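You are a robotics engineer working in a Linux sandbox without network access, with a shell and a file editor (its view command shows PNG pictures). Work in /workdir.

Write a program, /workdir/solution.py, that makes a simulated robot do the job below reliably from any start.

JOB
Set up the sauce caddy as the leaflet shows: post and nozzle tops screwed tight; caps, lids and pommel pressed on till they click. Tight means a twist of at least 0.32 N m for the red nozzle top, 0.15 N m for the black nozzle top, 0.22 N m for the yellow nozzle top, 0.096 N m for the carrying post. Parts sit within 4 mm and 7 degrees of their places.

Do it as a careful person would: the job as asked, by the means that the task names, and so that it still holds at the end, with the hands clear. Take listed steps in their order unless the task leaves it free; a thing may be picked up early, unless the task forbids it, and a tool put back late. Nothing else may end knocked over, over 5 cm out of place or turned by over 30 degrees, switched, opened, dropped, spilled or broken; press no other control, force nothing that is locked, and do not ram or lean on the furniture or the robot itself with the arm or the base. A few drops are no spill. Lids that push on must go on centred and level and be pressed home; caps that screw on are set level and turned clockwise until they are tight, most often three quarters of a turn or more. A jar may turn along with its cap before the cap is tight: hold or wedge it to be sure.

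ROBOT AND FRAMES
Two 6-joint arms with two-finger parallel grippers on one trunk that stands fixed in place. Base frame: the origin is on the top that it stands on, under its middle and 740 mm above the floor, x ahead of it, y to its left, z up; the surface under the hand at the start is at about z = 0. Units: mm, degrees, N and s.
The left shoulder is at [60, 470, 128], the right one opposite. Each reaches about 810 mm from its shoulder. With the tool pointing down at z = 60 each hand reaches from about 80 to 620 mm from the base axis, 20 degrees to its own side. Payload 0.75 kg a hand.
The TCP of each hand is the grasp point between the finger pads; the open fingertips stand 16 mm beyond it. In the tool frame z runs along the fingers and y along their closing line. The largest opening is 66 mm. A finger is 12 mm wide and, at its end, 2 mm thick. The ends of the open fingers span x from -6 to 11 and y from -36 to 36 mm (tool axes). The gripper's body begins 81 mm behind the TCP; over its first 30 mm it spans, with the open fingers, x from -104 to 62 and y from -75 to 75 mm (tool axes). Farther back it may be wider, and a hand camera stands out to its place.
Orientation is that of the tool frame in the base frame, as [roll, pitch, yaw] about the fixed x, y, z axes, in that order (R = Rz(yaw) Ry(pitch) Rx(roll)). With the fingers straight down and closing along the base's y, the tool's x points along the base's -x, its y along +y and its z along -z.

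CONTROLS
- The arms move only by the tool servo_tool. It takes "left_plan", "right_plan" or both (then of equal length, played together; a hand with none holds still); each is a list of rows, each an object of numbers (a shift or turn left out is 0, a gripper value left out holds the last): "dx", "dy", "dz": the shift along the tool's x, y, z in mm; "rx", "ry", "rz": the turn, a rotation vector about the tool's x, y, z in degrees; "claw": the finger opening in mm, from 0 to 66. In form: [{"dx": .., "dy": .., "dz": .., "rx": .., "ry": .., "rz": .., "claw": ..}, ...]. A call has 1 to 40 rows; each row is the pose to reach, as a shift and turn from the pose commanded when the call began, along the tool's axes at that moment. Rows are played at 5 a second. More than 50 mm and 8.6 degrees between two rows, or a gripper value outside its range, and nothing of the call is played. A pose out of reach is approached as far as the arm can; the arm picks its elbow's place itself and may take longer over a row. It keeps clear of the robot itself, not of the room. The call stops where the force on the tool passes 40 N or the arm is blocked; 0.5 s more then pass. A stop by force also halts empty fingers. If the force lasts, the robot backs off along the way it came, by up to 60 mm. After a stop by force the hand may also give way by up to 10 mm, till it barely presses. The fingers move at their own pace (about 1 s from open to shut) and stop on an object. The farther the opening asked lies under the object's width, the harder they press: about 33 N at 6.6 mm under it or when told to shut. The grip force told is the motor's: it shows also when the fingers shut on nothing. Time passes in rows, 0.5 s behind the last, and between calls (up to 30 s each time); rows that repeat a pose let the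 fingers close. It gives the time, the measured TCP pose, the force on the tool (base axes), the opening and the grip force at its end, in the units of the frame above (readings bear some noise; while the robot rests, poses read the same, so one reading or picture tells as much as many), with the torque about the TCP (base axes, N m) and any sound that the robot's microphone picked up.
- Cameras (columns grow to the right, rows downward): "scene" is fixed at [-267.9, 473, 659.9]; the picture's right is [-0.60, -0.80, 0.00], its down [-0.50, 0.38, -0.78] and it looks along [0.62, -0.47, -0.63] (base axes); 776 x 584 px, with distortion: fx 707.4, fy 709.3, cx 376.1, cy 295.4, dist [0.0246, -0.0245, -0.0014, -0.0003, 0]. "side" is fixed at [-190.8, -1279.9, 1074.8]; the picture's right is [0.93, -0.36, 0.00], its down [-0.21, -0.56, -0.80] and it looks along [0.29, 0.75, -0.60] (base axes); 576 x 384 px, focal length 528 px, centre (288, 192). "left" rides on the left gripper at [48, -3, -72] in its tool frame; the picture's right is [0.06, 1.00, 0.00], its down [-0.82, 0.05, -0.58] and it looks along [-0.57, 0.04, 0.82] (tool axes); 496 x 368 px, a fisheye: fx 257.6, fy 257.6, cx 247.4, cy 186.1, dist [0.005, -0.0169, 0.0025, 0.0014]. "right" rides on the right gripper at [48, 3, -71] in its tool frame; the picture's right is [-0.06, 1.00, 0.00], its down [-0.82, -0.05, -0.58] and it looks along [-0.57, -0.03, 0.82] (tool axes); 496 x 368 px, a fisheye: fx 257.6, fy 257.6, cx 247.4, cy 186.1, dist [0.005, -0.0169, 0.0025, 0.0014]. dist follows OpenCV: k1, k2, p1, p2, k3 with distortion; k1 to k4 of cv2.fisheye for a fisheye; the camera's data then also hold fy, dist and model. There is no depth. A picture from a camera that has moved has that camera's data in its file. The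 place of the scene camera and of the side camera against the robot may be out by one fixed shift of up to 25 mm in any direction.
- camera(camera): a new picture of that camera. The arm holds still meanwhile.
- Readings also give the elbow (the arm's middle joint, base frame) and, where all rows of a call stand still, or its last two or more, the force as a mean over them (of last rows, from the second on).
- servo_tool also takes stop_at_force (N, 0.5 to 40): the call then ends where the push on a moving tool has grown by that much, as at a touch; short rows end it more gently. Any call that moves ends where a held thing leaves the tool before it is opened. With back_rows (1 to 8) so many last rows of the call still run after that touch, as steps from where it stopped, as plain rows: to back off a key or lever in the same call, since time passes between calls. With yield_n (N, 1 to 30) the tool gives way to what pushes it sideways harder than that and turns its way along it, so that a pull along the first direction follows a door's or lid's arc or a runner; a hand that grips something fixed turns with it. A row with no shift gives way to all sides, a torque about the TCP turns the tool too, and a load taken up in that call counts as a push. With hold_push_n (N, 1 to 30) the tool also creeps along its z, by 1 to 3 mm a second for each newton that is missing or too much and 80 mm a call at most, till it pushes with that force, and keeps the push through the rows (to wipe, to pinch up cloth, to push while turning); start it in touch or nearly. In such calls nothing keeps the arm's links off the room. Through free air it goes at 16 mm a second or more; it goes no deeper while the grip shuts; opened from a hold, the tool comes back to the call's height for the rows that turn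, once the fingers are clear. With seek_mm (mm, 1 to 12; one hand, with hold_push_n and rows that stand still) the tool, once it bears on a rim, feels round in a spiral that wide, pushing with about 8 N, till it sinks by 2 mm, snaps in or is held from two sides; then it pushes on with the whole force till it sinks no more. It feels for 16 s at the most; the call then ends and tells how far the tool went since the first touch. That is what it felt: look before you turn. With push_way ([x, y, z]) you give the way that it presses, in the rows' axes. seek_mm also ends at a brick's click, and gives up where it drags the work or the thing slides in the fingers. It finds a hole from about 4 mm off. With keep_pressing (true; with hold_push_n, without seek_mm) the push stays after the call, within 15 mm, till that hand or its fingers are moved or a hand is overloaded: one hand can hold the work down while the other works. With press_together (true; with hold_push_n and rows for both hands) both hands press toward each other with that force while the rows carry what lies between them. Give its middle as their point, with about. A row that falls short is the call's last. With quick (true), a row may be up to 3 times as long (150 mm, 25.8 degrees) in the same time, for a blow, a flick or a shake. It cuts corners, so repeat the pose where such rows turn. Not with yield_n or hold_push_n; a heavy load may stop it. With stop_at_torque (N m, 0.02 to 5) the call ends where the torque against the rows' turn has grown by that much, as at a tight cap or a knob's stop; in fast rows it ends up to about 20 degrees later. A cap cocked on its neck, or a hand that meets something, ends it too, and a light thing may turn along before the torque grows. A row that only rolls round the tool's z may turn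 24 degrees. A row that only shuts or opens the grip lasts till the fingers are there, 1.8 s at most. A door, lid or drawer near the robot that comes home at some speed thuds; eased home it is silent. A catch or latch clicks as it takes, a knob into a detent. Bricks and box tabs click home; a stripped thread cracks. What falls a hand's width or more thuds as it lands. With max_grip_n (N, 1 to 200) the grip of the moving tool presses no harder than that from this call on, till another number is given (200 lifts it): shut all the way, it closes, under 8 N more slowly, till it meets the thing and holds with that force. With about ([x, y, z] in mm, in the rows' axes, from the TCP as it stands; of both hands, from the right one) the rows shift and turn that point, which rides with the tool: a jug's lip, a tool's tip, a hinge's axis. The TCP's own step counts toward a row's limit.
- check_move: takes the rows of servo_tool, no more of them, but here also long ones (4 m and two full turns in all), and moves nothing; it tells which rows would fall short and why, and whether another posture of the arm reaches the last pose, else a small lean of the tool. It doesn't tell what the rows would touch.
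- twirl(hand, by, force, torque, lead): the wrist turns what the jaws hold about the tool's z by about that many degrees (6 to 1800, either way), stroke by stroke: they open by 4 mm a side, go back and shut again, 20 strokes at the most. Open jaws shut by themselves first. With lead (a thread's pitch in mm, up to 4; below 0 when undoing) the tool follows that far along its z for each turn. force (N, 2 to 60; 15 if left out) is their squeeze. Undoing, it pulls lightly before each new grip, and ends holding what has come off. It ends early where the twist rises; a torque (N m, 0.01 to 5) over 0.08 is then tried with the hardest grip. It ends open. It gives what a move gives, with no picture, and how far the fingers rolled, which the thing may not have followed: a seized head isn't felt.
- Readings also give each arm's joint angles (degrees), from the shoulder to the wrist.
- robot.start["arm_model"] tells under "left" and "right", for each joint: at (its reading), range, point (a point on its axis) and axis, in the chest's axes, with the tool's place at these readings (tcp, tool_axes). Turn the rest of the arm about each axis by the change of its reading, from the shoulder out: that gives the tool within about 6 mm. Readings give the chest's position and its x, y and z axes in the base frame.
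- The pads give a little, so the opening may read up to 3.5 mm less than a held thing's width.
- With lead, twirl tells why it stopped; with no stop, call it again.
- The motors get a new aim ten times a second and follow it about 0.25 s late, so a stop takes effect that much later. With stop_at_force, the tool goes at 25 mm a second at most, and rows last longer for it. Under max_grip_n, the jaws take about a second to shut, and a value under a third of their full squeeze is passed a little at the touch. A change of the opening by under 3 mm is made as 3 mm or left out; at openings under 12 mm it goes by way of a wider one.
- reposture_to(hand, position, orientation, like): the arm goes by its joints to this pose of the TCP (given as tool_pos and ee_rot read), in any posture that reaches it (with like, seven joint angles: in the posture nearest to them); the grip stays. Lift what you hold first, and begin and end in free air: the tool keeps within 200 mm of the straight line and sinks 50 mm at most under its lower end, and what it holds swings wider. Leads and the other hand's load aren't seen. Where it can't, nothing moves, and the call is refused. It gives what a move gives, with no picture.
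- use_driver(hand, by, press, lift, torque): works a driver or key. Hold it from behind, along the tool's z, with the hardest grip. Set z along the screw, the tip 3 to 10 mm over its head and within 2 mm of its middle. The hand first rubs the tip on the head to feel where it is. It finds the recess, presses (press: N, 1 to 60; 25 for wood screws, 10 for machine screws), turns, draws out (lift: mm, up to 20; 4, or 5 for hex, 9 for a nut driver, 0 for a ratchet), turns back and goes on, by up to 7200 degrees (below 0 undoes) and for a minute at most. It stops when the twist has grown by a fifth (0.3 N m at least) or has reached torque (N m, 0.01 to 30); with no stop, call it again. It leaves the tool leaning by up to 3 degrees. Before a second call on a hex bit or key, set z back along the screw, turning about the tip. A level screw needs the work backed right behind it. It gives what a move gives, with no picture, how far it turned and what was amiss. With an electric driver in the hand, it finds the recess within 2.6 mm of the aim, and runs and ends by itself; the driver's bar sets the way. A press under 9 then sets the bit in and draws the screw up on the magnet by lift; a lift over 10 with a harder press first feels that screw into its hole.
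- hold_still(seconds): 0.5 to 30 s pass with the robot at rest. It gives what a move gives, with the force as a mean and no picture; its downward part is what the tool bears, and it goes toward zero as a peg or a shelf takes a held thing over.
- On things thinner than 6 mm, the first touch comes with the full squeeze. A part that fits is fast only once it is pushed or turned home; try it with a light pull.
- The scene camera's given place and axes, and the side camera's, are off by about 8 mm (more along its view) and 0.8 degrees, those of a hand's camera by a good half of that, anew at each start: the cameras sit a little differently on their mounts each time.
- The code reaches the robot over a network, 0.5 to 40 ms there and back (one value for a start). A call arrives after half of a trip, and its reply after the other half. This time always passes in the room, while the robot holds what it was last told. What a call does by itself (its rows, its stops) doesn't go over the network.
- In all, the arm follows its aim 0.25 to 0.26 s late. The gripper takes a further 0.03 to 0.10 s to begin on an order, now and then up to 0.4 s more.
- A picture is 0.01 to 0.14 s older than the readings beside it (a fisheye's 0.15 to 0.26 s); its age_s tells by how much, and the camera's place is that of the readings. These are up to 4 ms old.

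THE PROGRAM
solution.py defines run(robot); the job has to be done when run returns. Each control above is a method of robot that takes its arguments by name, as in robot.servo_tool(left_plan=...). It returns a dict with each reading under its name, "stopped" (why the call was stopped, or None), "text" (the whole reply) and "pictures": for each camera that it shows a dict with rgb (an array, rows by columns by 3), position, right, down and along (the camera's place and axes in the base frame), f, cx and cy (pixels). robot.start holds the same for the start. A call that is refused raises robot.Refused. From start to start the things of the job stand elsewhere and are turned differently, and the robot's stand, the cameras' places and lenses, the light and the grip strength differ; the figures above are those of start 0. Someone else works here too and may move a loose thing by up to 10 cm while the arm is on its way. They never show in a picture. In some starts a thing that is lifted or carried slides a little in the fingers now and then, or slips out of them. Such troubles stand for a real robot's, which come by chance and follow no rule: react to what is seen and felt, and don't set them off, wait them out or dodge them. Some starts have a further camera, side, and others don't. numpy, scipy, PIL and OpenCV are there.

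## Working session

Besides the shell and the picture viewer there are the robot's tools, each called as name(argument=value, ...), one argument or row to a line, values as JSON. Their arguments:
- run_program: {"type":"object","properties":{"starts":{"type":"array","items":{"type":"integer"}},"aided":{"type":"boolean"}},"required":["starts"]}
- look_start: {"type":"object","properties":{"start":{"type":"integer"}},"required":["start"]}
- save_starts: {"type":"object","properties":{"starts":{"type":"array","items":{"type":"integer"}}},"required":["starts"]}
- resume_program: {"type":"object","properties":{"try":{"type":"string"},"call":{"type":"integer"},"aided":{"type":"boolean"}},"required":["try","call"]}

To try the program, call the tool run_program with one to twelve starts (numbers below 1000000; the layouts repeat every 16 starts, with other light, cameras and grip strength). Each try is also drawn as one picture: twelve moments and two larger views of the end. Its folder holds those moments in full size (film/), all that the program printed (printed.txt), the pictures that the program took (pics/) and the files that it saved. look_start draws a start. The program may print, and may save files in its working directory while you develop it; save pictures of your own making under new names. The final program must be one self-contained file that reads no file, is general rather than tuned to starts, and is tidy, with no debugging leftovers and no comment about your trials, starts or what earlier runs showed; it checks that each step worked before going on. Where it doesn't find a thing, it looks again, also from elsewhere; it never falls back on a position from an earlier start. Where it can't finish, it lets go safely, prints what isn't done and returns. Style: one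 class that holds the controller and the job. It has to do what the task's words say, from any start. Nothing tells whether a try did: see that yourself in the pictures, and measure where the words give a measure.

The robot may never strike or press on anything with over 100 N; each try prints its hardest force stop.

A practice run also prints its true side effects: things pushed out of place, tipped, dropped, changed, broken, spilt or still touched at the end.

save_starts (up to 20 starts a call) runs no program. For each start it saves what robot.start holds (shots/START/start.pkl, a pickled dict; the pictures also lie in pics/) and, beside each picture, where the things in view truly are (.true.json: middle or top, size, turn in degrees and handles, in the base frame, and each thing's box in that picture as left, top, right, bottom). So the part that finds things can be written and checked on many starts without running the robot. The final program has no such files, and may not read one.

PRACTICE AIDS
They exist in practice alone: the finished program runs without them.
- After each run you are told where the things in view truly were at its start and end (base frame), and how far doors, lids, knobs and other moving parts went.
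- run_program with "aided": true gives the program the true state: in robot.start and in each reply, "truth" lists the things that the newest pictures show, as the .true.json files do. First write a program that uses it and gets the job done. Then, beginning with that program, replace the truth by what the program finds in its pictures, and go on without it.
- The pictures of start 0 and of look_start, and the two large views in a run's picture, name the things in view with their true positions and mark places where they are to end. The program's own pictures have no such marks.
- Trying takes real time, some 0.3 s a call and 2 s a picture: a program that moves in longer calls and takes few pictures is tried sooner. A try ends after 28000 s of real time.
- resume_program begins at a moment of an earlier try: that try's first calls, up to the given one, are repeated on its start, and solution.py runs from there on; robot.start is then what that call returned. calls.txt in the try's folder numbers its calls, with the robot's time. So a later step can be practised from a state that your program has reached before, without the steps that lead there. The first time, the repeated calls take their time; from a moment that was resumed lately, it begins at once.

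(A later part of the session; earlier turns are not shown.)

```bash
cd /workdir && cat src/e_job.py dev/harness.py dev/ck.py solution.py
```

```text
from d_move import *

PAD = np.array([0.5, 0, 10.5])
GRIP_HEIGHT = {'post': 108, 'bottle': 76, 'nozzle': 8, 'cap': 10.5, 'pot': 34, 'lid': 7.5,
               'spoon': 54, 'pommel': 22.5}
LYING_GRIP = {'post': 85, 'bottle': 60, 'nozzle': 8, 'cap': 9.5, 'pot': 24, 'lid': 6, 'spoon': 50,
              'pommel': 22.5}
GRIP_WIDTH = {'post': 18, 'bottle': 48, 'nozzle': 40, 'cap': 14, 'pot': 49, 'lid': 57, 'spoon': 8,
              'pommel': 38}
# From where, in the tool's frame, the open fingers close in on each kind of part.
APPROACH = {'post': (34, 0, 0), 'bottle': (0, 0, -50), 'nozzle': (0, 0, -40), 'cap': (0, 0, -35),
            'pot': (0, 0, -35), 'lid': (0, 0, -35), 'spoon': (0, 0, -35), 'pommel': (0, 0, -35)}
YAWS = np.arange(0, 360, 15.0)
LEANS = [(lean, lean) for lean in (0, 12, -12, 24, -24, 36, -36, 48, -48)]
TIPPING = [(43, -37), (-37, 43)]
# Where each camera looks to find the loose things: x, y and the way it faces.
SURVEY = {'left': [(60, 400, 70), (130, 230, 0), (40, 130, -80), (-30, 320, -170), (-170, 260, -170)],
          'right': [(80, -280, 0), (40, -110, 80), (-30, -300, 170), (-190, -260, 170)]}


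def cost(way):
    return way.cost


def opening_for(kind):
    return min(OPEN, GRIP_WIDTH[kind] + 22.0)


def backed(tool, distance):
    return tool @ pose(-distance * EZ)


class Job(Move):
    def rate(self, hand, tools, gap, load=None, ignore=()):
        """A cost for each tool pose: high near limits and things, infinite where it won't do."""
        q = self.joints_for(hand, tools)
        room = joint_room(q)
        costs = np.full(len(q), np.inf)
        if (room > 0).any():
            space = self.clearance(hand, q[room > 0], gap, load, ignore)
            costs[room > 0] = np.where(space > 2, 40 * np.maximum(0, 1 - space / 12) ** 2, np.inf)
        return costs + 12 * np.maximum(0, 1 - room / 12)

    def effort(self, hand, tools):
        return np.nan_to_num(abs(self.joints_for(hand, tools) - self.joints(hand)).max(-1)) / 40

    def viewpoint(self, hand, target, distance, yaw=None):
        """A tool pose from which the camera has a free look at the target."""
        yaws, leans = (a.ravel() for a in np.meshgrid(YAWS, (0, -12, 12, 24, 36)))
        axes = facing(yaws, leans)
        mount = self.arms[hand].mount[:3, 3]
        tools = pose(target - axes @ (mount + distance * unit(np.array([-0.22, 0, 1]))), axes)
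        costs = self.rate(hand, tools, self.gap(hand), self.load(hand)) + abs(leans + 4) / 6
        costs += self.effort(hand, tools) if yaw is None else abs((yaws - yaw + 180) % 360 - 180) / 8
        if np.isinf(costs.min()):
            raise Trouble('no place to look from')
        return tools[costs.argmin()]

    def survey(self):
        self.views = []
        for hand in SIDE:
            self.anchor(hand)
            self.arms[hand].adrift = False
            tool = self.tool(hand)
            self.slide(hand, pose([min(0, 225 - self.reading(hand)[0, 3]), 0, 0]) @ tool, 35)
        for hand, side in SIDE.items():
            first = np.array([230, 200 * side, 330]) - self.arms[hand].model[14:]
            self.travel(hand, pose(first, DOWN), claw=OPEN)
            self.views.append(self.look(hand))
            for x, y, yaw in SURVEY[hand]:
                self.travel(hand, self.viewpoint(hand, np.array([x, y, 0]), 385, yaw))
                self.views.append(self.look(hand))
            self.park(hand)
        for view in self.views:
            self.place_view(view)
        for part in self.parts.values():
            if part.frame is None:
                hand = 'left' if part.colour in SAUCES else 'right'
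                spots = np.mgrid[-380:290:4.0, -560:620:4.0, 0:1].reshape(3, -1).T
                spots = spots[(spots[:, 1] * SIDE[hand] > -60)
                              & (spots[:, 0] + self.arms[hand].model[14] > -110)]
                axes = [EZ, *LYING[:6]] if part.kind == 'cap' else [EZ]
                part.score, frame = self.search(part, [v for v in self.views if v.hand == hand], spots, axes)
                if part.score > 0.3:
                    part.frame = frame

    def plan(self, part, place, leans, hands=tuple(SIDE), judge=None, ignore=()):
        """The cheapest way to take a part and set it down on a place.

        leans are those of the tool, in pairs for taking and setting down. judge gives a cost
        to each way that the part's axis may then point.
        """
        best, axis = SimpleNamespace(cost=np.inf), part.frame[:3, 2]
        gap, approach = opening_for(part.kind), pose(APPROACH[part.kind])
        heading = np.degrees(np.arctan2(axis[1], axis[0]))
        families = [YAWS] if abs(axis[2]) > 0.7 else [[heading], [heading + 180]]
        height = GRIP_HEIGHT[part.kind] if axis[2] > 0.7 else LYING_GRIP[part.kind]
        for (lean, lean_there), hand, yaws in itertools.product(leans, hands, families):
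            takes = pose(part.frame[:3, 3] + height * axis, facing(yaws, lean)) @ pose(-PAD)
            grips, axes = inverse(part.frame) @ takes, facing(YAWS, lean_there)
            turned = axes @ grips[0, :3, :3].T
            liked = abs(lean) / 5 + (np.zeros(len(YAWS)) if judge is None else judge(turned[:, :, 2]))
            if liked.min() >= best.cost:
                continue
            lowest = (np.vstack(BODIES[part.kind]) @ turned[0, 2]).min()
            feet = place - lowest * EZ - HEIGHT[part.kind] / 2 * turned[:, :, 2] * [1, 1, 0]
            puts = pose(feet, turned) @ grips[0]
            take, put = (np.max([self.rate(hand, poses, gap, ignore=[part, *ignore]) for poses
                                 in (tools, raised(tools, rise), tools @ approach)], axis=0)
                         for tools, rise in ((takes, 28), (puts, 40)))
            rolls = [np.nan_to_num(self.joints_for(hand, tools)[:, 5]) for tools in (takes, puts)]
            costs = ((take + self.effort(hand, takes))[:, None] + put + liked
                     + abs(rolls[0][:, None] - rolls[1]) / 60)
            if part.kind == 'spoon' and axis[2] > 0.7:
                costs = np.where(np.eye(len(YAWS)), costs, np.inf)
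            i, j = np.unravel_index(costs.argmin(), costs.shape)
            if costs[i, j] < best.cost:
                best = SimpleNamespace(cost=costs[i, j], hand=hand, grip=grips[i], lean=lean,
                                       goal=puts[j] @ inverse(grips[i]))
        return best

    def free_spots(self, part, middle_y, count=4):
        """Level places near that y of the base with room for the part and a hand."""
        origin = self.arms['left'].model[14:]
        spots = np.mgrid[100:420:15.0, -330:331:15.0, 0:1].reshape(3, -1).T - origin * [1, 1, 0]
        size = max(RADIUS[part.kind], 0 if part.frame[2, 2] > 0.7 else HEIGHT[part.kind] / 2)
        floors = floor_at(spots[:, None] + (size + 12) * CIRCLE)
        spots[:, 2] = floors[:, 0]
        things = [(*fixture[:2], fixture[2] + fixture[3] / 2) for fixture in FIXTURES]
        things += [(x - origin[0], y - origin[1], r + top / 2) for x, y, r, top in FEET]
        things += [(*middle(other)[:2], RADIUS[other.kind] + middle(other)[2])
                   for other in self.standing_about(part)]
        things = np.array(things)
        room = (np.linalg.norm(spots[:, None, :2] - things[:, :2], axis=-1) - things[:, 2]).min(1) - size
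        merit = np.minimum(room, 70) - 0.3 * np.hypot(*(spots + origin - [170, middle_y, 0])[:, :2].T)
        merit[(np.ptp(floors, axis=1) > 0) | (room < 12)] = -np.inf
        best = []
        while len(best) < count and merit.max() > -np.inf:
            best.append(spots[merit.argmax()])
            merit[np.linalg.norm(spots - best[-1], axis=1) < 50] = -np.inf
        return best

    def hand_over(self, part, place, leans, ignore):
        """The cheapest way to set an upright part down where it can better be taken from."""
        best, frame = SimpleNamespace(cost=np.inf), part.frame
        for spot in self.free_spots(part, 0):
            way = self.plan(part, spot, LEANS)
            if way.cost < best.cost:
                part.frame = way.goal
                way.cost += self.plan(part, place, leans, ignore=ignore).cost
                part.frame = frame
                best = min(best, way, key=cost)
        return best

    def righting(self, part):
        """The next move that brings a part that lies, or stands on its head, nearer to upright."""
        side = np.sign(middle(part)[1] + self.arms['left'].model[15])
        spots = self.free_spots(part, 0, 3) + self.free_spots(part, 150 * side, 2)

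        def upward(axes):
            return np.where(axes[:, 2] > 0.9, 0, np.inf)

        def handy(spot, hand):
            outward = unit((spot + self.arms[hand].model[14:] - shoulder(hand)) * [1, 1, 0])
            return lambda axes: np.where(abs(axes[:, 2]) < 0.4, 6 + 6 * axes @ outward, np.inf)

        if abs(part.frame[2, 2]) < 0.7:
            way = min((self.plan(part, spot, TIPPING, judge=upward) for spot in spots), key=cost)
            if way.cost < 24:
                return way
        leans = LEANS[:5] if abs(part.frame[2, 2]) < 0.7 else TIPPING
        return min((self.plan(part, spot, leans, [hand], handy(spot, hand))
                    for spot in spots for hand in SIDE), key=cost)

    def refit(self, part, view, radius=12.0):
        """Corrects where a loose part is from a near view."""
        spots = middle(part) + np.mgrid[-radius:radius:13j, -radius:radius:13j, 0:1].reshape(3, -1).T
        axis = part.frame[:3, 2]
        score, frame = self.search(part, [view], spots, [axis])
        if score < 0.45:
            raise Trouble(f'the {part.name} is not where it was')
        frame, _ = fit_part(part, frame, [view], [self.usable(view, part)],
                            [5, 5, 1, 0.1, 0.1, 20 * (abs(axis[2]) < 0.7) + 0.01], reaches=(4, 3, 3))
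        part.frame = pose(frame[:3, 3], swing(axis, frame[:3, 2]) @ part.frame[:3, :3])
        return score

    def check_hold(self, hand, view):
        """Measures how the held part lies in the fingers."""
        part = self.arms[hand].held
        pivot = carry(inverse(part.in_hand), PAD[None])[0]
        usable = self.usable(view, part)
        frame, agree = fit_part(part, view.tool @ part.in_hand, [view], [usable], [2, 1, 2, 2, 4, 1],
                                view.tool[:3, :3], (14, 10, 7, 5, 4, 3, 3), pivot)
        part.in_hand = inverse(view.tool) @ frame
        return agreement(part, frame, [view], [usable]), agree

    def take(self, part, hand, grip):
        arm, approach = self.arms[hand], pose(APPROACH[part.kind])
        self.travel(hand, part.frame @ grip @ approach, claw=opening_for(part.kind))
        self.refit(part, self.look(hand))
        self.settle(hand, part.frame @ grip @ approach, within=(3, 3, 8), tries=2)
        self.slide(hand, part.frame @ grip)
        self.settle(hand, part.frame @ grip, within=(1.5, 1.5, 2), tries=2)
        self.refit(part, self.look(hand), 6)
        self.settle(hand, part.frame @ grip, within=(0.9, 0.9, 1.5), tries=3)
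        self.claw(hand, 0, max_grip_n=200)
        arm.held, part.in_hand = part, inverse(self.tool(hand)) @ part.frame
        self.slide(hand, raised(self.tool(hand), 30))

    def release(self, hand, frame):
        """Lets go of the part, which is then thought to be at frame, and draws back."""
        arm, part = self.arms[hand], self.arms[hand].held
        self.claw(hand, opening_for(part.kind))
        arm.held, part.in_hand, part.frame = None, None, frame
        self.slide(hand, self.tool(hand) @ pose(APPROACH[part.kind]), rest=1)

    def shift(self, part, way):
        """Takes a part and sets it down on a free spot."""
        hand = way.hand
        self.take(part, hand, way.grip)
        self.travel(hand, raised(way.goal @ inverse(part.in_hand), 22))
        self.check_hold(hand, self.look(hand))
        tool = way.goal @ way.grip
        lowest = np.vstack(bodies(part, tool @ part.in_hand))[:, 2].min()
        self.slide(hand, raised(tool, floor_at(way.goal[:3, 3]) - lowest - 1), 8, free=False)
        frame = self.tool(hand) @ part.in_hand
        axis = np.sign(frame[2, 2]) * EZ if abs(frame[2, 2]) > 0.7 else unit(frame[:3, 2] * [1, 1, 0])
        self.release(hand, resting(part.kind, carry(frame, HEIGHT[part.kind] / 2 * EZ[None])[0], axis))
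        self.refit(part, self.look(hand))

    def fetch(self, part, place, leans, ignore=()):
        """Takes a part so that it can be set on its place; gives the hand and the part's goal."""
        for _ in range(6):
            if part.frame[2, 2] > 0.7:
                way = self.plan(part, place, leans, ignore=ignore)
                detour = way if way.cost < 10 else self.hand_over(part, place, leans, ignore)
                if way.cost < detour.cost + 4:
                    self.take(part, way.hand, way.grip)
                    return way.hand, way.goal
            else:
                detour = self.righting(part)
            if np.isinf(detour.cost):
                break
            self.shift(part, detour)
        raise Trouble(f'there is no way to take the {part.name}')
import sys,pickle,time,os,traceback,copy
import numpy as np
np.set_printoptions(suppress=True,linewidth=170,precision=1)
class Spy:
    "robot wrapper that logs"
    def __init__(s,r,n=0): s.r=r;s.start=r.start;s.Refused=r.Refused;s.log=[];s.n=n;s.c=None
    def __getattr__(s,name):
        f=getattr(s.r,name)
        def g(**k):
            r=f(**k);s.n+=1
            s.log.append(dict(n=s.n,name=name,k=k,r=r,last=s.c.now if s.c is not None and name=='camera' else None))
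            t=[l for l in r['text'].split('\n') if not l.startswith(('left_','right_','chest','clock','stops so')) and 'joints allow' not in l] if name!='camera' else []
            if t: print(f'   [{s.n} {name}]',' | '.join(t)[:420])
            return r
        return g
def mark(c,name):
    d={k:v for k,v in vars(c).items() if k!='robot'}
    pickle.dump((c.robot.n,d),open(f'ck_{name}.pkl','wb'));print(f'MARK {name} call {c.robot.n} t={c.now["clock"]}')
def begin(cls,robot,ck=None):
    sys.stdout=open('out.txt','w',buffering=1)
    s=Spy(robot);c=cls(s);s.c=c
    if ck:
        s.n,d=pickle.load(open(ck,'rb'));vars(c).update(d)
        for a in c.arms.values(): vars(a).setdefault('way',np.zeros(6));vars(a).setdefault('parked',True);vars(a).setdefault('busy',False)
        if 'left_tool_pos' in robot.start: c.now=robot.start
    return c
def end(c): pickle.dump(dict(start=c.robot.start,log=c.robot.log),open('log.pkl','wb'));mark(c,'end')
def guard(c,f):
    try: f()
    except Exception: traceback.print_exc(file=sys.stdout)
    end(c)
def st(c,h,tag=''):
    M=c.tool(h);print(tag,h[0],'tcp',M[:3,3],'z',(M[:3,2]*57.3).round(1)[:2],'gap',c.gap(h),'grip',c.now[h+'_grip_force'],'F',c.now[h+'_force'],'M',c.now[h+'_moment'],'t',c.now['clock'])
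def sideview(c,h,target,dist,yaws,leans,minclear=6):
    "tool pose whose camera has target ~18 deg above its axis"
    import e_job as J
    best=None
    for l in leans:
        for y in yaws:
            R=J.facing(y,l);T=J.pose(np.array(target,float)-R@(c.arms[h].mount[:3,3]+dist*J.unit(np.array([-.25,0,1]))),R)
            q=c.joints_for(h,T)
            if J.joint_room(q)>0 and c.clearance(h,q[None],66)[0]>minclear: print('sideview',y,l);return T

def short(v):
    from types import SimpleNamespace as N
    if isinstance(v,N): return getattr(v,'name',None) or ('view' if hasattr(v,'rgb') else '{'+' '.join(f'{k}={short(x)}' for k,x in vars(v).items())+'}')
    if isinstance(v,np.ndarray):
        if v.shape==(4,4): return f'<{v[:3,3]} z{(v[:3,2]*57.3).round(1)}>'
        return str(v.round(2)) if v.size<10 else f'arr{v.shape}'
    if isinstance(v,(tuple,list)): return '('+','.join(short(x) for x in v[:6])+')'
    if isinstance(v,float): return f'{v:.2f}'
    return str(v)
def trace(cls,names):
    "subclass that prints calls and results"
    class T(cls): pass
    depth=[0]
    def wrap(n):
        f=getattr(cls,n)
        def g(s,*a,**k):
            pre='  '*depth[0];depth[0]+=1;n0=s.robot.n
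            big=n in('take','put','fit_on','bring','screw','press','survey','seat')
            if big: print(pre+f'>{n}',*[short(x) for x in a],f'[{n0}] t={s.now["clock"]}')
            try: r=f(s,*a,**k)
            except Exception as e: print(pre+f'!{n}',*[short(x) for x in a][:1],repr(e),f'[{s.robot.n}]');raise
            finally: depth[0]-=1
            extra=''
            for x in a:
                if hasattr(x,'kind') and n in('refit','take','inspect','find'): extra=short(x.frame)
            if n=='check_hold': extra=short(s.arms[a[0]].held.in_hand)
            if n=='look': r_=f'agree {r.agree}'
            else: r_=short(r)
            print(pre+f'{n}',*[short(x) for x in a][:1],'->',r_,extra,f'[{s.robot.n}]')
            return r
        setattr(T,n,g)
    for n in names.split():
        if hasattr(cls,n): wrap(n)
    return T
import sys,pickle,glob,time;sys.path[:0]=['/workdir/src']
from e_job import *
from u1 import dots,save,sheet,STUD
np.set_printoptions(suppress=True,linewidth=170,precision=1)
def load(run,name,cls=Job):
    c=cls.__new__(cls);n,d=pickle.load(open(glob.glob(f'/workdir/runs/{run}')[0]+f'/ck_{name}.pkl','rb'));vars(c).update(d);return c
class Cam:
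    def camera(s,camera): return s.r
def views(run,c,which=None):
    "views of a run's log, placed with c's calibration"
    D=pickle.load(open(f'/workdir/runs/{run}/log.pkl','rb'));c.robot=Cam();V=[];now=c.now
    for e in D['log']:
        if e['name']=='camera' and e['k']['camera'] in SIDE:
            c.robot.r=e['r'];c.now=e['last'];v=c.snap(e['k']['camera']);c.place_view(v);v.n=e['n'];v.gain=c.gains[v.hand];V.append(v)
    c.now=now;return V
def fixt():
    return [lathe((r,top-.01),(r,top))+[x,y,0] for x,y,r,top in FIXTURES]
def draw(v,B,k=1.6,step=5,im=None,col=(255,0,255)):
    return dots(v,np.vstack([outline(v,b,step)[0] for b in B]),k,im,col)
def show(ims,cols=2): save('/workdir/tmp/a.png',sheet(ims,cols))
def zoom(v,X,half=30,k=8,B=(),step=3):
    u=project(v,np.array(X,float)[None])[0];A=np.array([[k,0,-(u[0]-half)*k],[0,k,-(u[1]-half)*k]])
    im=cv2.warpAffine(v.rgb,A,(int(2*half*k),)*2,flags=cv2.INTER_CUBIC)
    for b in B:
        for p in (project(v,outline(v,b,step)[0])-u+half)*k:
            if abs(p).max()<5000: cv2.circle(im,(int(p[0]*16),int(p[1]*16)),16,(255,0,255),-1,cv2.LINE_AA,4)
    return im
import sys; sys.path[:0]=['/workdir/src','/workdir/dev']
from e_job import *
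from harness import *
def run(robot):
    c=begin(Job,robot)
    def f():
        c.survey();mark(c,'survey')
        T=robot.start['truth'];sp=[t['centre'] for t in T if 'spoon' in t['name']];O=np.array([sp[0][0]-150,np.mean([s[1] for s in sp])-65,0]);print(O,len(sp))
        known=set()
        for t in T:
            w=t['name'].split();k={'squeeze':'bottle','relish':'pot','nozzle':'nozzle','pot':'lid'}.get(w[1])
            if k: p=c.parts[w[0]+' '+k];p.frame=pose(np.array([*t['centre'][:2],t['foot_top_z'][0]])-O);known.add(p.name)
        rng=np.random.default_rng(int(abs(O[0]*O[1])))
        for kinds,h in((('bottle','nozzle','cap'),'left'),(('pot','lid','pommel'),'right')):
          for p in list(c.parts.values()):
            if p.kind not in kinds or p.frame is None: continue
            for rep in range(2 if p.kind in('cap','pommel') else 1):
              try:
                lean=0 if rep==0 and rng.random()<.7 else rng.choice([-24,24,36])
                G=pose(middle(p)*[1,1,0]+EZ*(floor_at(middle(p))+(7 if p.kind=='cap' else GRIP_HEIGHT[p.kind])),facing(YAWS,lean))@pose(-PAD);A=G@pose(APPROACH[p.kind])
                k=c.rate(h,G,66,ignore=[p])+c.rate(h,A,66,ignore=[p])+c.effort(h,A)+rng.random(24)*3
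                i=k.argmin()
                if k[i]>25: print('skip',p.name);continue
                c.travel(h,A[i],claw=opening_for(p.kind));c.look(h);print(c.robot.n,p.name,'hover',lean)
                if p.name in known:
                    c.slide(h,raised(G[i],3),rest=1);c.look(h);print(c.robot.n,p.name,'grip');c.slide(h,A[i])
              except Trouble as e: print(p.name,e)
          for X,d in(((50,80,30),170),((-50,40,20),170),((150,65,60),190)) if h=='left' else (((0,-118,40),150),((0,0,20),170),((150,-55,90),200),((150,15,60),180)):
              try: c.travel(h,c.viewpoint(h,np.array(X,float),d+60),claw=66);c.look(h);print(c.robot.n,X)
              except Trouble as e: print(X,e)
    guard(c,f)
```

View /workdir/start0/pics/000_scene.png

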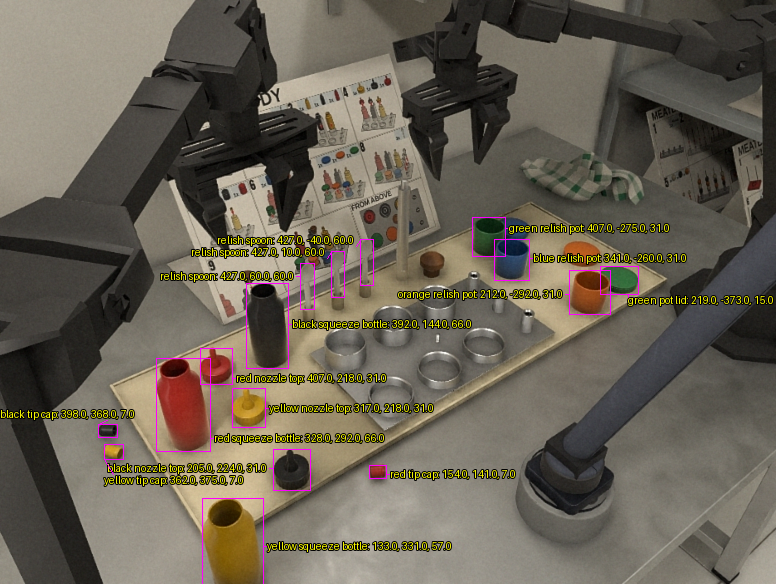

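```bash
cd /workdir && cat dev/v1.py dev/w1.py dev/w6.py dev/u1.py | head -150; cat runs/024_start4/out.txt | head -120; ls runs/024_start4
```

```text
from u1 import *
from PIL import Image
import sys
def pics(run,names,k=1.3,cols=3):
    ims=[cv2.resize(np.array(Image.open(f).convert('RGB')),None,fx=k,fy=k,interpolation=cv2.INTER_CUBIC) for f in names]
    save('../tmp/a.png',sheet(ims,cols))
if __name__=='__main__':
    run=sys.argv[1];fs=sorted(glob.glob(f'../runs/{run}/pics/*.png'));fs=[f for f in fs if '/000_' not in f]
    a,b=int(sys.argv[2]),int(sys.argv[3]) if len(sys.argv)>3 else None
    fs=fs[a:b];print([f.split('/')[-1] for f in fs]);pics(run,fs,1.3 if len(fs)>4 else 1.6,3 if len(fs)>4 else 2)
from ck import *
import sys,re
def frames(run):
    "part poses by call number from the trace"
    out={}
    for l in open(f'/workdir/runs/{run}/out.txt'):
        m=re.search(r'(refit|check_hold|inspect) (.*?) -> .*<\[(.*?)\] z\[(.*?)\]> \[(\d+)\]',l)
        if m:
            z=unit(np.array(m[4].split(),float));out[int(m[5])]=(m[1],m[2],pose(np.array(m[3].split(),float),upright(z)))
    return out
if __name__=='__main__':
    run=sys.argv[1];ns=[int(a) for a in sys.argv[2:]];c=load(run,'end');F=frames(run);ims=[];kind='bottle'
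    for v in views(run,c):
        if v.n in F and F[v.n][0]!='check_hold': kind=F[v.n][1].split()[-1]
        if v.n in ns:
            B=[TRAY,PLATE]+fixt()
            if v.n in F: B+=[carry(v.tool@F[v.n][2] if F[v.n][0]=='check_hold' else F[v.n][2],b) for b in BODIES[kind]]
            im=draw(v,B,1.3 if len(ns)>4 else 1.9);cv2.putText(im,str(v.n),(5,20),0,.7,(255,255,255),2);ims.append(im)
    show(ims,3 if len(ns)>4 else 2)
from ck import *
import re,copy
R=pickle.load(open('/workdir/tmp/ba2.pkl','rb'));ims=[]
for st,(c,V) in zip((0,2,3,5,7,9,11,12),R):
    V={v.n:v for v in V}
    for l in open(f'/workdir/runs/025_start{st}/out.txt'):
        m=re.match(r'(\d+) (\w+ cap) (hover|grip)',l)
        if not m: continue
        v,p=V[int(m[1])],c.parts[m[2]];c.place_view(v);t=time.time()
        us=c.usable(v,p);s,f=c.search_near(p,[v],[us],p.frame,[EZ,*LYING[:6]],9)
        g=f@pose([0,0,18],about(EY,180));g,sh2=fit_part(p,g,[v],[us],[20,20,.15,.01,.01,30 if abs(g[2,2])<.7 else .01])
        op,sq,ra=near_end(f,v) if s>.3 else (0,0,0);op=0
        if sq>.2 or s<.8: print(st,m[0],'s %.2f'%s,'head %.0f z %.1f'%(np.degrees(np.arctan2(f[1,2],f[0,2])),f[2,2]),'square %.2f open %d ratio %.2f'%(sq,op,ra),'t %.2f'%(time.time()-t))
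        im=zoom(v,middle(p),40,3,bodies(p,f),4);cv2.putText(im,f'{st}:{v.n} {sq:.2f} {ra:.2f}',(3,15),0,.5,(0,0,255),1);ims.append(im)
show(ims,8)
import sys,pickle,glob,time;sys.path.insert(0,'/workdir/src')
from b_vision import *
from geo import save,sheet
from studs import STUD
np.set_printoptions(suppress=True,linewidth=170,precision=1)
def rd(r,h): return pose(r[h+'_tool_pos'],Rotation.from_euler('xyz',r[h+'_ee_rot'],degrees=True).as_matrix())
def mk(p,r,h):
    cam=pose(p['position'],Rotation.from_matrix(np.array([p['right'],p['down'],p['along']]).T).as_matrix())
    return SimpleNamespace(rgb=p['rgb'],camera=cam,focus=np.array([p['f'],p['fy']]),centre=np.array([p['cx'],p['cy']]),lens=np.r_[p['dist'][::-1],1],gap=r[h+'_finger_gap'],tool=rd(r,h))
def dots(v,X,k=1.3,im=None,col=(255,0,255)):
    if im is None: im=cv2.resize(v.rgb,None,fx=k,fy=k,interpolation=cv2.INTER_CUBIC)
    for u in (project(v,X)+.5)*k-.5:
        if abs(u).max()<5000: cv2.circle(im,(int(u[0]*16),int(u[1]*16)),8,col,-1,cv2.LINE_AA,4)
    return im
if __name__=='__main__':
  ims=[]
  for st in range(8):
    D=pickle.load(open(f'../runs/009_start{st}/log.pkl','rb'))
    for h in SIDE:
        V=[mk(e['r']['pictures'][h],e['last'],h) for e in D['log'] if e['name']=='camera' and h in e['r']['pictures']]
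        X=inverse(V[0].tool)@V[0].camera;t=time.time()
        m,W=fit_mount(V[0],X);m2,_=fit_mount(V[3],X)
        out=[]
        for v in V:
            v.camera=m;v.free=1-silhouette(v,finger_bodies(v.gap),3)
            yy,xx=np.indices(v.free.shape);v.free[np.hypot(xx-v.centre[0],yy-v.centre[1])>265]=0;v.free[:2]=v.free[-2:]=0;v.free[:,:2]=v.free[:,-2:]=0
            v.camera=pose([-280,30,0])@v.tool@m;c0=v.camera
            s=search_tray(v);v.camera=pose(s)@v.camera
            w,n=fit_camera(v,v.free,np.diag(1/np.array([30,30,8,3,3,3.])**2),(25,25,20,20,15,15,10,10,7,5,4,3,3))
            out.append((n,(np.array([280,-30])-twist_between(c0,v.camera)[:2]-STUD[st]).round().astype(int).tolist()))
        print(st,h[0],twist_between(X,m),abs(twist_between(m,m2)).max().round(1),out,round(time.time()-t,1))
        if st in(2,3,7): v=V[0];im=dots(v,np.vstack([outline(v,b,5)[0] for b in(TRAY,PLATE)]));im[cv2.resize(v.free,im.shape[1::-1])==0]//=2;im[cv2.resize(v.free,im.shape[1::-1])==0,2]+=90;ims.append(im)
  save('../tmp/a.png',sheet(ims,3))
claw right -> 39.70  [256]
  hand_over yellow bottle -> {cost=4.72 hand=left grip=<[-1.7  0.  86.4] z[ 11.9  -0.  -56. ]> lean=12 goal=<[-159.7  -50.2    0. ] z[-0.  -0.  57.3]>}  [261]
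    >take yellow bottle left <[-1.7  0.  86.4] z[ 11.9  -0.  -56. ]> [261] t=378.3
      look left -> agree 96  [263]
      refit yellow bottle -> 0.92 <[-53.9 422.    0.4] z[ 0.1 -0.  57.3]> [263]
      settle left -> [1.7 2.  1.2]  [263]
      settle left -> [0.5 0.1 0.1]  [264]
      look left -> agree 56  [265]
      refit yellow bottle -> 0.88 <[-53.9 422.5   1. ] z[ 0.1 -0.1 57.3]> [265]
      settle left -> [ 0.1 -0.  -0.5]  [265]
      claw left -> 46.10  [266]
    take yellow bottle -> None <[-53.9 422.5   1. ] z[ 0.1 -0.1 57.3]> [267]
    look left -> agree 74  [269]
    check_hold left -> (0.94,137) <[16.3 -0.4 86.4] z[-11.3   0.6 -56.2]> [269]
    claw left -> 65.90  [271]
    look left -> agree 133  [273]
    refit yellow bottle -> 0.77 <[-158.2  -50.8    1.8] z[ 0.  -0.  57.3]> [273]
  shift yellow bottle -> None  [273]
  >take yellow bottle right <[ 0.4  0.3 86.5] z[  0.   -0.  -57.3]> [273] t=395.0
    look right -> agree 147  [276]
    refit yellow bottle -> 0.74 <[-157.2  -51.1    0.8] z[ 0.  -0.  57.3]> [276]
    settle right -> [ 0.9 -0.4 -0.5]  [277]
    settle right -> [-1.1 -0.8  0.9]  [279]
    look right -> agree 93  [280]
    refit yellow bottle -> 0.66 <[-157.6  -49.5   -0.1] z[ 0.1 -0.  57.3]> [280]
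    settle right -> [ 1.4  0.2 -0.1]  [283]
    claw right -> 46.70  [284]
  take yellow bottle -> None <[-157.6  -49.5   -0.1] z[ 0.1 -0.  57.3]> [285]
fetch yellow bottle -> (right,<[ 50. -40.  12.] z[-0.  -0.  57.3]>)  [285]
 r tcp [-156.1  -48.9  116. ] z [ 0.1 -0.1] gap 46.7 grip 33.4 F [0.7, 0.1, -6.5] M [0.27, -0.08, 0.0] t 410.0
look right -> agree 91  [286]
check_hold right -> (0.82,173) <[ 1.6  0.5 88.1] z[  0.4   0.1 -57.3]> [286]
 r tcp [ 54.8 -38.2 147.2] z [-0.5  0.9] gap 46.7 grip 32.3 F [-8.8, -11.9, -3.3] M [0.25, -0.31, 0.01] t 412.7
look right -> agree 69  [288]
check_hold right -> (0.94,164) <[ 1.5  0.4 88.1] z[  0.4   0.1 -57.3]> [288]
settle right -> [ 0.5 -0.3 -2.1]  [290]
in [-1.   0.9 20.8]
 r tcp [ 51.2 -40.  120.9] z [-0.5  0.3] gap 46.7 grip 32.6 F [2.1, 2.5, 4.9] M [-0.29, 0.1, 0.0] t 415.0
down [-1.2  0.8  0.5]
 r tcp [ 50.8 -39.7 100.7] z [-0.3  0.1] gap 46.7 grip 33.0 F [3.7, 5.6, 10.8] M [-0.46, 0.34, -0.04] t 416.0
claw right -> 65.60  [293]
look right -> agree 93  [295]
MARK yellow call 295 t=419.9
  >take black bottle left <[ 0.3  0.4 86.5] z[ -0.    0.  -57.3]> [295] t=419.9
    look left -> agree 74  [298]
    refit black bottle -> 0.49 <[128.5 358.9   9.3] z[-0.   0.  57.3]> [298]
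    settle left -> [ 1.7 -0.1  1.5]  [299]
    settle left -> [ 0.5  0.5 -0.8]  [301]
    look left -> agree 69  [302]
    refit black bottle -> 0.51 <[130.2 358.5   9.2] z[-0.  -0.  57.3]> [302]
    settle left -> [ 0.9 -0.7 -0.1]  [305]
    claw left -> 46.70  [306]
  take black bottle -> None <[130.2 358.5   9.2] z[-0.  -0.  57.3]> [307]
fetch black bottle -> (left,<[50. 40. 12.] z[-0.   0.  57.3]>)  [307]
 l tcp [130.  358.7 124.7] z [ 0.1 -0.1] gap 46.7 grip 32.7 F [0.8, 0.7, -7.8] M [-0.22, -0.19, 0.02] t 433.3
look left -> agree 73  [308]
check_hold left -> (0.52,29) <[ 1.2  1.7 87.2] z[ -0.5  -0.5 -57.3]> [308]
 l tcp [ 52.8  38.  145.4] z [ 0.8 -0.2] gap 46.7 grip 32.4 F [-1.4, 2.8, 2.3] M [0.31, 0.05, -0.01] t 437.0
look left -> agree 115  [310]
check_hold left -> (0.64,38) <[ 8.7  1.9 85.6] z[ -4.4  -0.6 -57.1]> [310]
settle left -> [-0.5 -1.2  1. ]  [315]
in [-2.7 -0.1 20. ]
 l tcp [ 49.   41.3 118.1] z [1.6 4.3] gap 46.7 grip 33.1 F [14.3, -28.6, 3.6] M [0.17, 0.29, -0.03] t 442.1
down [-2.5 -0.4  5.2]
 l tcp [ 48.7  41.8 103.2] z [1.9 3.8] gap 46.7 grip 33.1 F [9.0, -22.0, 7.1] M [0.25, 0.23, -0.01] t 443.0
claw left -> 65.90  [318]
look left -> agree 128  [320]
MARK black call 320 t=445.9
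  >take red bottle left <[ 0.   0.5 86.5] z[ -0.   -0.  -57.3]> [320] t=445.9
    look left -> agree 68  [322]
    refit red bottle -> 0.62 <[174.7 442.3  -0.4] z[-0.  -0.  57.3]> [322]
    settle left -> [ 1.8 -0.1 -0.2]  [323]
    settle left -> [0.3 0.4 1.7]  [324]
    look left -> agree 69  [325]
    !refit red bottle Trouble('the red bottle is not where it was') [325]
  !take red bottle Trouble('the red bottle is not where it was') [325]
!fetch red bottle Trouble('the red bottle is not where it was') [325]
Traceback (most recent call last):
  File "/workdir/dev/harness.py", line 29, in guard
    try: f()
         ~^^
  File "solution.py", line 14, in f
    h,goal=c.fetch(p,np.array([50,SAUCES[col],12.]),LEANS);st(c,h)
           ~~~~~~~^^^^^^^^^^^^^^^^^^^^^^^^^^^^^^^^^^^^^^^^
  File "/workdir/dev/harness.py", line 63, in g
    try: r=f(s,*a,**k)
           ~^^^^^^^^^^
  File "/workdir/src/e_job.py", line 238, in fetch
    self.take(part, way.hand, way.grip)
    ~~~~~~~~~^^^^^^^^^^^^^^^^^^^^^^^^^^
  File "/workdir/dev/harness.py", line 63, in g
    try: r=f(s,*a,**k)
           ~^^^^^^^^^^
  File "/workdir/src/e_job.py", line 204, in take
    self.refit(part, self.look(hand), 6)
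    ~~~~~~~~~~^^^^^^^^^^^^^^^^^^^^^^^^^^
  File "/workdir/dev/harness.py", line 63, in g
    try: r=f(s,*a,**k)
           ~^^^^^^^^^^
  File "/workdir/src/e_job.py", line 181, in refit
    raise Trouble(f'the {part.name} is not where it was')
d_move.Trouble: the red bottle is not where it was
MARK end call 325 t=452.4
calls.txt
ck_black.pkl
ck_end.pkl
ck_yellow.pkl
film
film.png
log.pkl
out.txt
pics
printed.txt
solution.py
```

```bash
cd /workdir && for r in 020 021 022 023 024; do echo "=== $r"; cat runs/${r}_start4/solution.py | tail -n +4; done; cat runs/020_start4/out.txt | tail -30; cat runs/023_start4/out.txt | tail -70
```

```text
=== 020
def run(robot):
    c=begin(Job,robot,'/workdir/runs/018_start4/ck_end.pkl')
    def f():
        h=c.h;T1=c.T1;p=c.parts['post'];foot=p.in_hand[:3,3];c.arms[h].drift*=0
        G=pose([-1.5,0,0])@T1
        for z in (11,8,5,2,-1,-3):
            c.follow(h,[c.joints_for(h,raised(G,z))],free=False);print(z,c.miss(h,T1,foot),end='');st(c,h)
        c.look('left');c.look(h);mark(c,'down')
        c.claw(h,26);st(c,h);c.look('left');c.look(h);mark(c,'open')
    guard(c,f)
=== 021
def run(robot):
    c=begin(Job,robot,'/workdir/runs/020_start4/ck_open.pkl')
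    def f():
        h=c.h;T1=c.T1;p=c.parts['post'];foot=p.in_hand[:3,3]
        st(c,h);print(c.miss(h,T1,foot), c.joints(h))
        G=raised(T1,12)
        c.slide(h,G);print(c.settle(h,G,within=(.6,.6,2),tries=4));st(c,h)
        for k in range(3):
            r=c.call('twirl',hand=h,by=720,force=15,torque=0.14,lead=1.5);print(r['text']);st(c,h);print(c.joints(h))
            c.look('left');c.look(h)
            if r['stopped']: break
        mark(c,'twirled')
    guard(c,f)
=== 022
def roll(c,h,by,step=22,rest=0,**o):
    n=int(np.ceil(abs(by)/step));a=list(np.arange(1,n+1)/n*by)+[by]*rest
    r=c.call('servo_tool',**{h+'_plan':[dict(rz=float(v)) for v in a]},**o)
    arm=c.arms[h];arm.aim=arm.aim@pose(rotation=about(EZ,by))
    if r['stopped']: arm.aim=c.reading(h)
    return r
def run(robot):
    c=begin(Job,robot,'/workdir/runs/021_start4/ck_twirled.pkl')
    def f():
        h=c.h;c.arms[h].aim=c.reading(h)
        r=c.call('servo_tool',right_plan=[dict(claw=28)]*2);st(c,h)
        c.anchor(h);c.arms[h].aim=c.reading(h);st(c,h)
        for k in range(6):
            roll(c,h,-145-c.joints(h)[5]);st(c,h,'back')
            G=pose([0,0,140],facing(np.degrees(np.arctan2(-c.tool(h)[1,0],-c.tool(h)[0,0]))))
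            c.slide(h,G);print(c.settle(h,G,within=(.6,.6,2),tries=3));st(c,h,'set')
            c.claw(h,0,max_grip_n=15);st(c,h,'shut')
            for j in range(3):
                r=roll(c,h,95,step=16,rest=1,stop_at_torque=0.12);st(c,h,f'roll{j} {c.joints(h)[5]:.1f}')
                if r['stopped']: break
            c.look('left')
            if r['stopped']: break
            c.claw(h,28)
        mark(c,'turned')
    guard(c,f)
=== 023
def roll(c,h,by,step=22,rest=0,**o):
    n=int(np.ceil(abs(by)/step));a=list(np.arange(1,n+1)/n*by)+[by]*rest
    r=c.call('servo_tool',**{h+'_plan':[dict(rz=float(v)) for v in a]},**o)
    arm=c.arms[h];arm.aim=arm.aim@pose(rotation=about(EZ,by))
    if r['stopped']: arm.aim=c.reading(h)
    return r
def tq(c,h,tag=''):
    print(tag,'j6 %.1f lead %.2f torque %.3f'%(c.joints(h)[5],backward(h,c.arms[h].aim)[5]-c.joints(h)[5],-np.dot(c.now[h+'_moment'],c.reading(h)[:3,2])),c.tool(h)[:3,3],c.gap(h),c.now[h+'_grip_force'])
def run(robot):
    c=begin(Job,robot,'/workdir/runs/022_start4/ck_turned.pkl')
    def f():
        h=c.h
        def regrip(n):
            c.claw(h,28)
            G=pose([0,0,140],facing(np.degrees(np.arctan2(-c.tool(h)[1,0],-c.tool(h)[0,0]))))
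            c.slide(h,G);print(c.settle(h,G,within=(.6,.6,2),tries=4));st(c,h,'set')
            c.claw(h,0,rows=4,max_grip_n=n);tq(c,h,'shut')
        regrip(200)
        for k in range(8): roll(c,h,-2,step=1,rest=4);tq(c,h,'undo')
        for k in range(3): roll(c,h,-15,step=5,rest=4);tq(c,h,'undo')
        regrip(200)
        for k in range(40):
            r=roll(c,h,3,step=1.5,rest=4);tq(c,h,'do')
            if 'crack' in r['text']:break
        regrip(200)
        for k in range(12): roll(c,h,-2,step=1,rest=4);tq(c,h,'undo')
        c.claw(h,28)
    guard(c,f)
=== 024
def run(robot):
    c=begin(trace(Job,'take refit check_hold hand_over fetch shift settle look claw'),robot,'/workdir/runs/023_start4/ck_end.pkl')
    def f():
        p=c.parts['post'];p.in_hand=None;p.frame=pose([0,0,12]);p.done=True;c.arms['right'].held=None
        c.claw('right',40);c.slide('right',raised(c.tool('right'),70))
        c.arms['left'].busy=True;c.arms['left'].adrift=True
        c.slide('left',backed(c.tool('left'),60))
        c.park('right');c.arms['left'].busy=False;c.park('left')
        for col in ('yellow','black','red'):
            p=c.parts[col+' bottle']
            h,goal=c.fetch(p,np.array([50,SAUCES[col],12.]),LEANS);st(c,h)
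            c.check_hold(h,c.look(h))
            c.travel(h,raised(goal@inverse(p.in_hand),42));st(c,h)
            c.check_hold(h,c.look(h))
            T=goal@inverse(p.in_hand);foot=p.in_hand[:3,3]
            c.settle(h,raised(T,36),foot,within=(.7,.7,2.5),tries=5)
            c.slide(h,raised(T,22),free=False);print('in',c.miss(h,T,foot));st(c,h)
            if c.miss(h,T,foot)[2]>26: mark(c,'stuck');c.look(h);return
            c.slide(h,raised(T,-1.5),free=False);print('down',c.miss(h,T,foot));st(c,h)
            c.release(h,goal);c.look(h);mark(c,col)
    guard(c,f)
11 [-2.8 -0.3  9. ] r tcp [ -1.   -0.4 139.5] z [ 0.  -0.1] gap 16.6 grip 33.4 F [8.9, 16.0, 2.1] M [-0.2, 0.18, 0.0] t 111.8
8 [-2.3  0.5  8. ] r tcp [ -0.8  -0.1 138.6] z [0.2 0.2] gap 16.6 grip 32.7 F [6.7, 13.4, 1.8] M [-0.29, 0.23, -0.07] t 112.5
5 [-0.9 -0.4  6.8] r tcp [  1.   -1.1 137.3] z [0.  0.3] gap 16.6 grip 32.9 F [2.2, 3.1, 12.6] M [-0.46, 0.28, 0.0] t 113.2
2 [-0.6  0.1  6.8] r tcp [  1.   -1.  137.3] z [0.1 0.5] gap 16.6 grip 33.4 F [2.1, 4.6, 16.7] M [-0.44, 0.43, 0.05] t 114.0
-1 [-0.3  0.7  6.7] r tcp [  0.9  -1.1 137.2] z [0.4 0.8] gap 16.6 grip 33.1 F [3.6, 2.6, 18.2] M [-0.44, 0.43, 0.0] t 114.7
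-3 [-0.1  1.   6.7] r tcp [  0.9  -1.1 137.2] z [0.5 1. ] gap 16.6 grip 32.9 F [2.3, 2.9, 20.6] M [-0.53, 0.45, -0.05] t 115.4
MARK down call 109 t=115.4
 r tcp [  0.9  -1.8 137.6] z [0.4 0.8] gap 26.6 grip 0.1 F [-3.8, -6.5, -1.8] M [0.32, -0.05, 0.01] t 117.5
MARK open call 112 t=117.5
MARK end call 112 t=117.5
undo j6 -53.8 lead 0.29 torque -0.122 [ -1.4   0.  140.6] 16.6 33.1
undo j6 -55.3 lead -0.21 torque -0.175 [ -1.4   0.1 140.6] 16.6 33.4
undo j6 -56.8 lead -0.66 torque -0.207 [ -1.5   0.2 140.7] 16.6 32.9
undo j6 -58.5 lead -0.96 torque -0.242 [ -1.6   0.2 140.7] 16.6 33.2
undo j6 -60.9 lead -0.62 torque -0.223 [ -1.6   0.2 140.7] 16.6 32.9
undo j6 -62.9 lead -0.63 torque -0.180 [ -1.6   0.2 140.7] 16.6 32.3
undo j6 -64.9 lead -0.63 torque -0.192 [ -1.7   0.1 140.7] 16.6 32.4
undo j6 -67.0 lead -0.45 torque -0.201 [ -1.7   0.1 140.7] 16.6 32.6
undo j6 -82.9 lead 0.44 torque -0.047 [ -1.8   0.  140.7] 16.6 32.9
undo j6 -97.9 lead 0.45 torque -0.029 [ -1.9  -0.1 140.8] 16.6 33.1
undo j6 -112.8 lead 0.34 torque -0.072 [ -1.9  -0.3 140.8] 16.6 33.1
[-0.4  0.5  0.6]
set r tcp [ -0.4   0.5 140.6] z [ 0.2 -0.1] gap 27.5 grip 0.1 F [-0.5, 0.3, -6.7] M [0.28, -0.07, 0.03] t 263.7
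shut j6 -113.2 lead 0.82 torque -0.025 [ -0.3  -0.3 140.9] 16.6 33.1
do j6 -110.5 lead 1.12 torque 0.048 [ -0.4  -0.3 140.9] 16.6 33.2
do j6 -107.7 lead 1.33 torque 0.098 [ -0.4  -0.3 140.9] 16.6 33.3
do j6 -104.7 lead 1.34 torque 0.049 [ -0.4  -0.4 140.9] 16.6 33.3
do j6 -101.7 lead 1.24 torque 0.016 [ -0.4  -0.4 140.9] 16.6 33.7
do j6 -98.9 lead 1.44 torque 0.064 [ -0.4  -0.4 140.9] 16.6 33.2
do j6 -95.6 lead 1.23 torque 0.035 [ -0.4  -0.4 140.9] 16.6 33.1
do j6 -92.6 lead 1.23 torque 0.020 [ -0.4  -0.4 140.9] 16.6 33.5
do j6 -89.6 lead 1.18 torque 0.039 [ -0.4  -0.5 140.9] 16.6 32.7
do j6 -86.8 lead 1.37 torque 0.039 [ -0.4  -0.5 140.9] 16.6 33.1
do j6 -83.7 lead 1.26 torque 0.072 [ -0.4  -0.5 140.9] 16.6 32.9
do j6 -80.7 lead 1.32 torque 0.079 [ -0.5  -0.5 140.8] 16.6 32.0
do j6 -78.0 lead 1.56 torque 0.093 [ -0.5  -0.6 140.8] 16.6 33.6
do j6 -75.3 lead 1.93 torque 0.129 [ -0.5  -0.6 140.8] 16.6 33.3
do j6 -72.0 lead 1.56 torque 0.130 [ -0.5  -0.6 140.8] 16.6 32.9
do j6 -69.7 lead 2.25 torque 0.157 [ -0.6  -0.7 140.9] 16.6 32.5
do j6 -66.2 lead 1.84 torque 0.158 [ -0.6  -0.6 140.8] 16.6 32.9
do j6 -63.4 lead 2.01 torque 0.210 [ -0.6  -0.7 140.8] 16.6 33.0
do j6 -60.9 lead 2.45 torque 0.263 [ -0.6  -0.7 140.8] 16.6 33.1
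do j6 -57.7 lead 2.24 torque 0.217 [ -0.7  -0.7 140.8] 16.6 32.9
do j6 -54.7 lead 2.24 torque 0.233 [ -0.7  -0.7 140.8] 16.6 32.7
do j6 -52.3 lead 2.93 torque 0.325 [ -0.8  -0.6 140.9] 16.6 32.8
do j6 -49.3 lead 2.85 torque 0.288 [ -1.   -0.5 141.1] 16.6 32.8
do j6 -45.8 lead 2.43 torque 0.267 [ -1.1  -0.4 141.2] 16.6 32.9
do j6 -43.1 lead 2.64 torque 0.256 [ -1.2  -0.3 141.3] 17.0 32.7
do j6 -39.8 lead 2.34 torque 0.222 [ -1.2  -0.1 141.4] 17.0 32.8
do j6 -36.6 lead 2.21 torque 0.209 [ -1.2  -0.1 141.5] 17.0 33.0
do j6 -33.3 lead 1.90 torque 0.141 [ -1.2   0.  141.6] 16.6 32.7
do j6 -30.1 lead 1.72 torque 0.111 [ -1.    0.2 141.6] 16.6 32.7
do j6 -27.1 lead 1.69 torque 0.180 [ -1.    0.4 141.7] 16.6 33.4
do j6 -24.8 lead 2.40 torque 0.187 [ -1.    0.5 141.8] 16.6 33.3
do j6 -22.2 lead 2.79 torque 0.298 [ -1.    0.6 141.8] 16.6 32.8
do j6 -19.7 lead 3.30 torque 0.366 [ -0.9   0.7 141.9] 16.6 33.0
do j6 -16.3 lead 2.84 torque 0.272 [ -1.1   0.8 142. ] 16.6 33.0
do j6 -13.1 lead 2.73 torque 0.281 [ -1.    1.1 142.1] 17.0 33.2
do j6 -10.1 lead 2.73 torque 0.208 [ -0.9   0.9 142.2] 17.0 33.0
do j6 -6.6 lead 2.16 torque 0.219 [ -0.8   1.2 142.2] 17.0 32.9
do j6 -3.2 lead 1.76 torque 0.176 [ -0.8   0.8 142.3] 16.6 32.6
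do j6 -0.1 lead 1.70 torque 0.126 [ -0.7   0.8 142.3] 16.6 32.7
do j6 2.6 lead 1.98 torque 0.112 [ -0.6   0.9 142.4] 16.6 32.4
do j6 5.1 lead 2.45 torque 0.212 [ -0.7   0.7 142.4] 16.6 32.6
[ 0.1  0.5 -0.1]
set r tcp [  0.1   0.5 139.9] z [0.  0.1] gap 27.5 grip 0.1 F [2.1, 2.4, -4.1] M [0.34, -0.08, -0.01] t 338.3
shut j6 6.5 lead 0.59 torque -0.061 [ -0.6   0.3 140. ] 16.6 33.7
undo j6 5.6 lead -0.58 torque -0.207 [ -0.6   0.1 140. ] 16.6 33.0
undo j6 3.4 lead -0.37 torque -0.189 [ -0.7   0.1 140.1] 16.6 33.3
undo j6 1.8 lead -0.72 torque -0.186 [ -0.7   0.1 140.1] 16.6 32.9
undo j6 -0.5 lead -0.50 torque -0.205 [ -0.7   0.1 140.1] 16.6 33.5
undo j6 -2.1 lead -0.90 torque -0.247 [ -0.7   0.2 140.1] 16.6 33.0
undo j6 -4.1 lead -0.84 torque -0.174 [ -0.7   0.1 140.1] 16.6 33.0
undo j6 -6.5 lead -0.43 torque -0.217 [ -0.7   0.1 140.1] 16.6 32.8
undo j6 -8.8 lead -0.14 torque -0.167 [ -0.8   0.2 140.1] 16.6 33.1
undo j6 -10.9 lead -0.08 torque -0.107 [ -0.8   0.1 140.1] 16.6 32.6
undo j6 -12.7 lead -0.24 torque -0.116 [ -0.8   0.1 140.1] 16.6 32.9
undo j6 -14.8 lead -0.18 torque -0.105 [ -0.8   0.2 140.1] 16.6 33.4
undo j6 -17.1 lead 0.12 torque -0.103 [ -0.8   0.1 140.1] 16.6 33.4
MARK end call 255 t=361.9
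```

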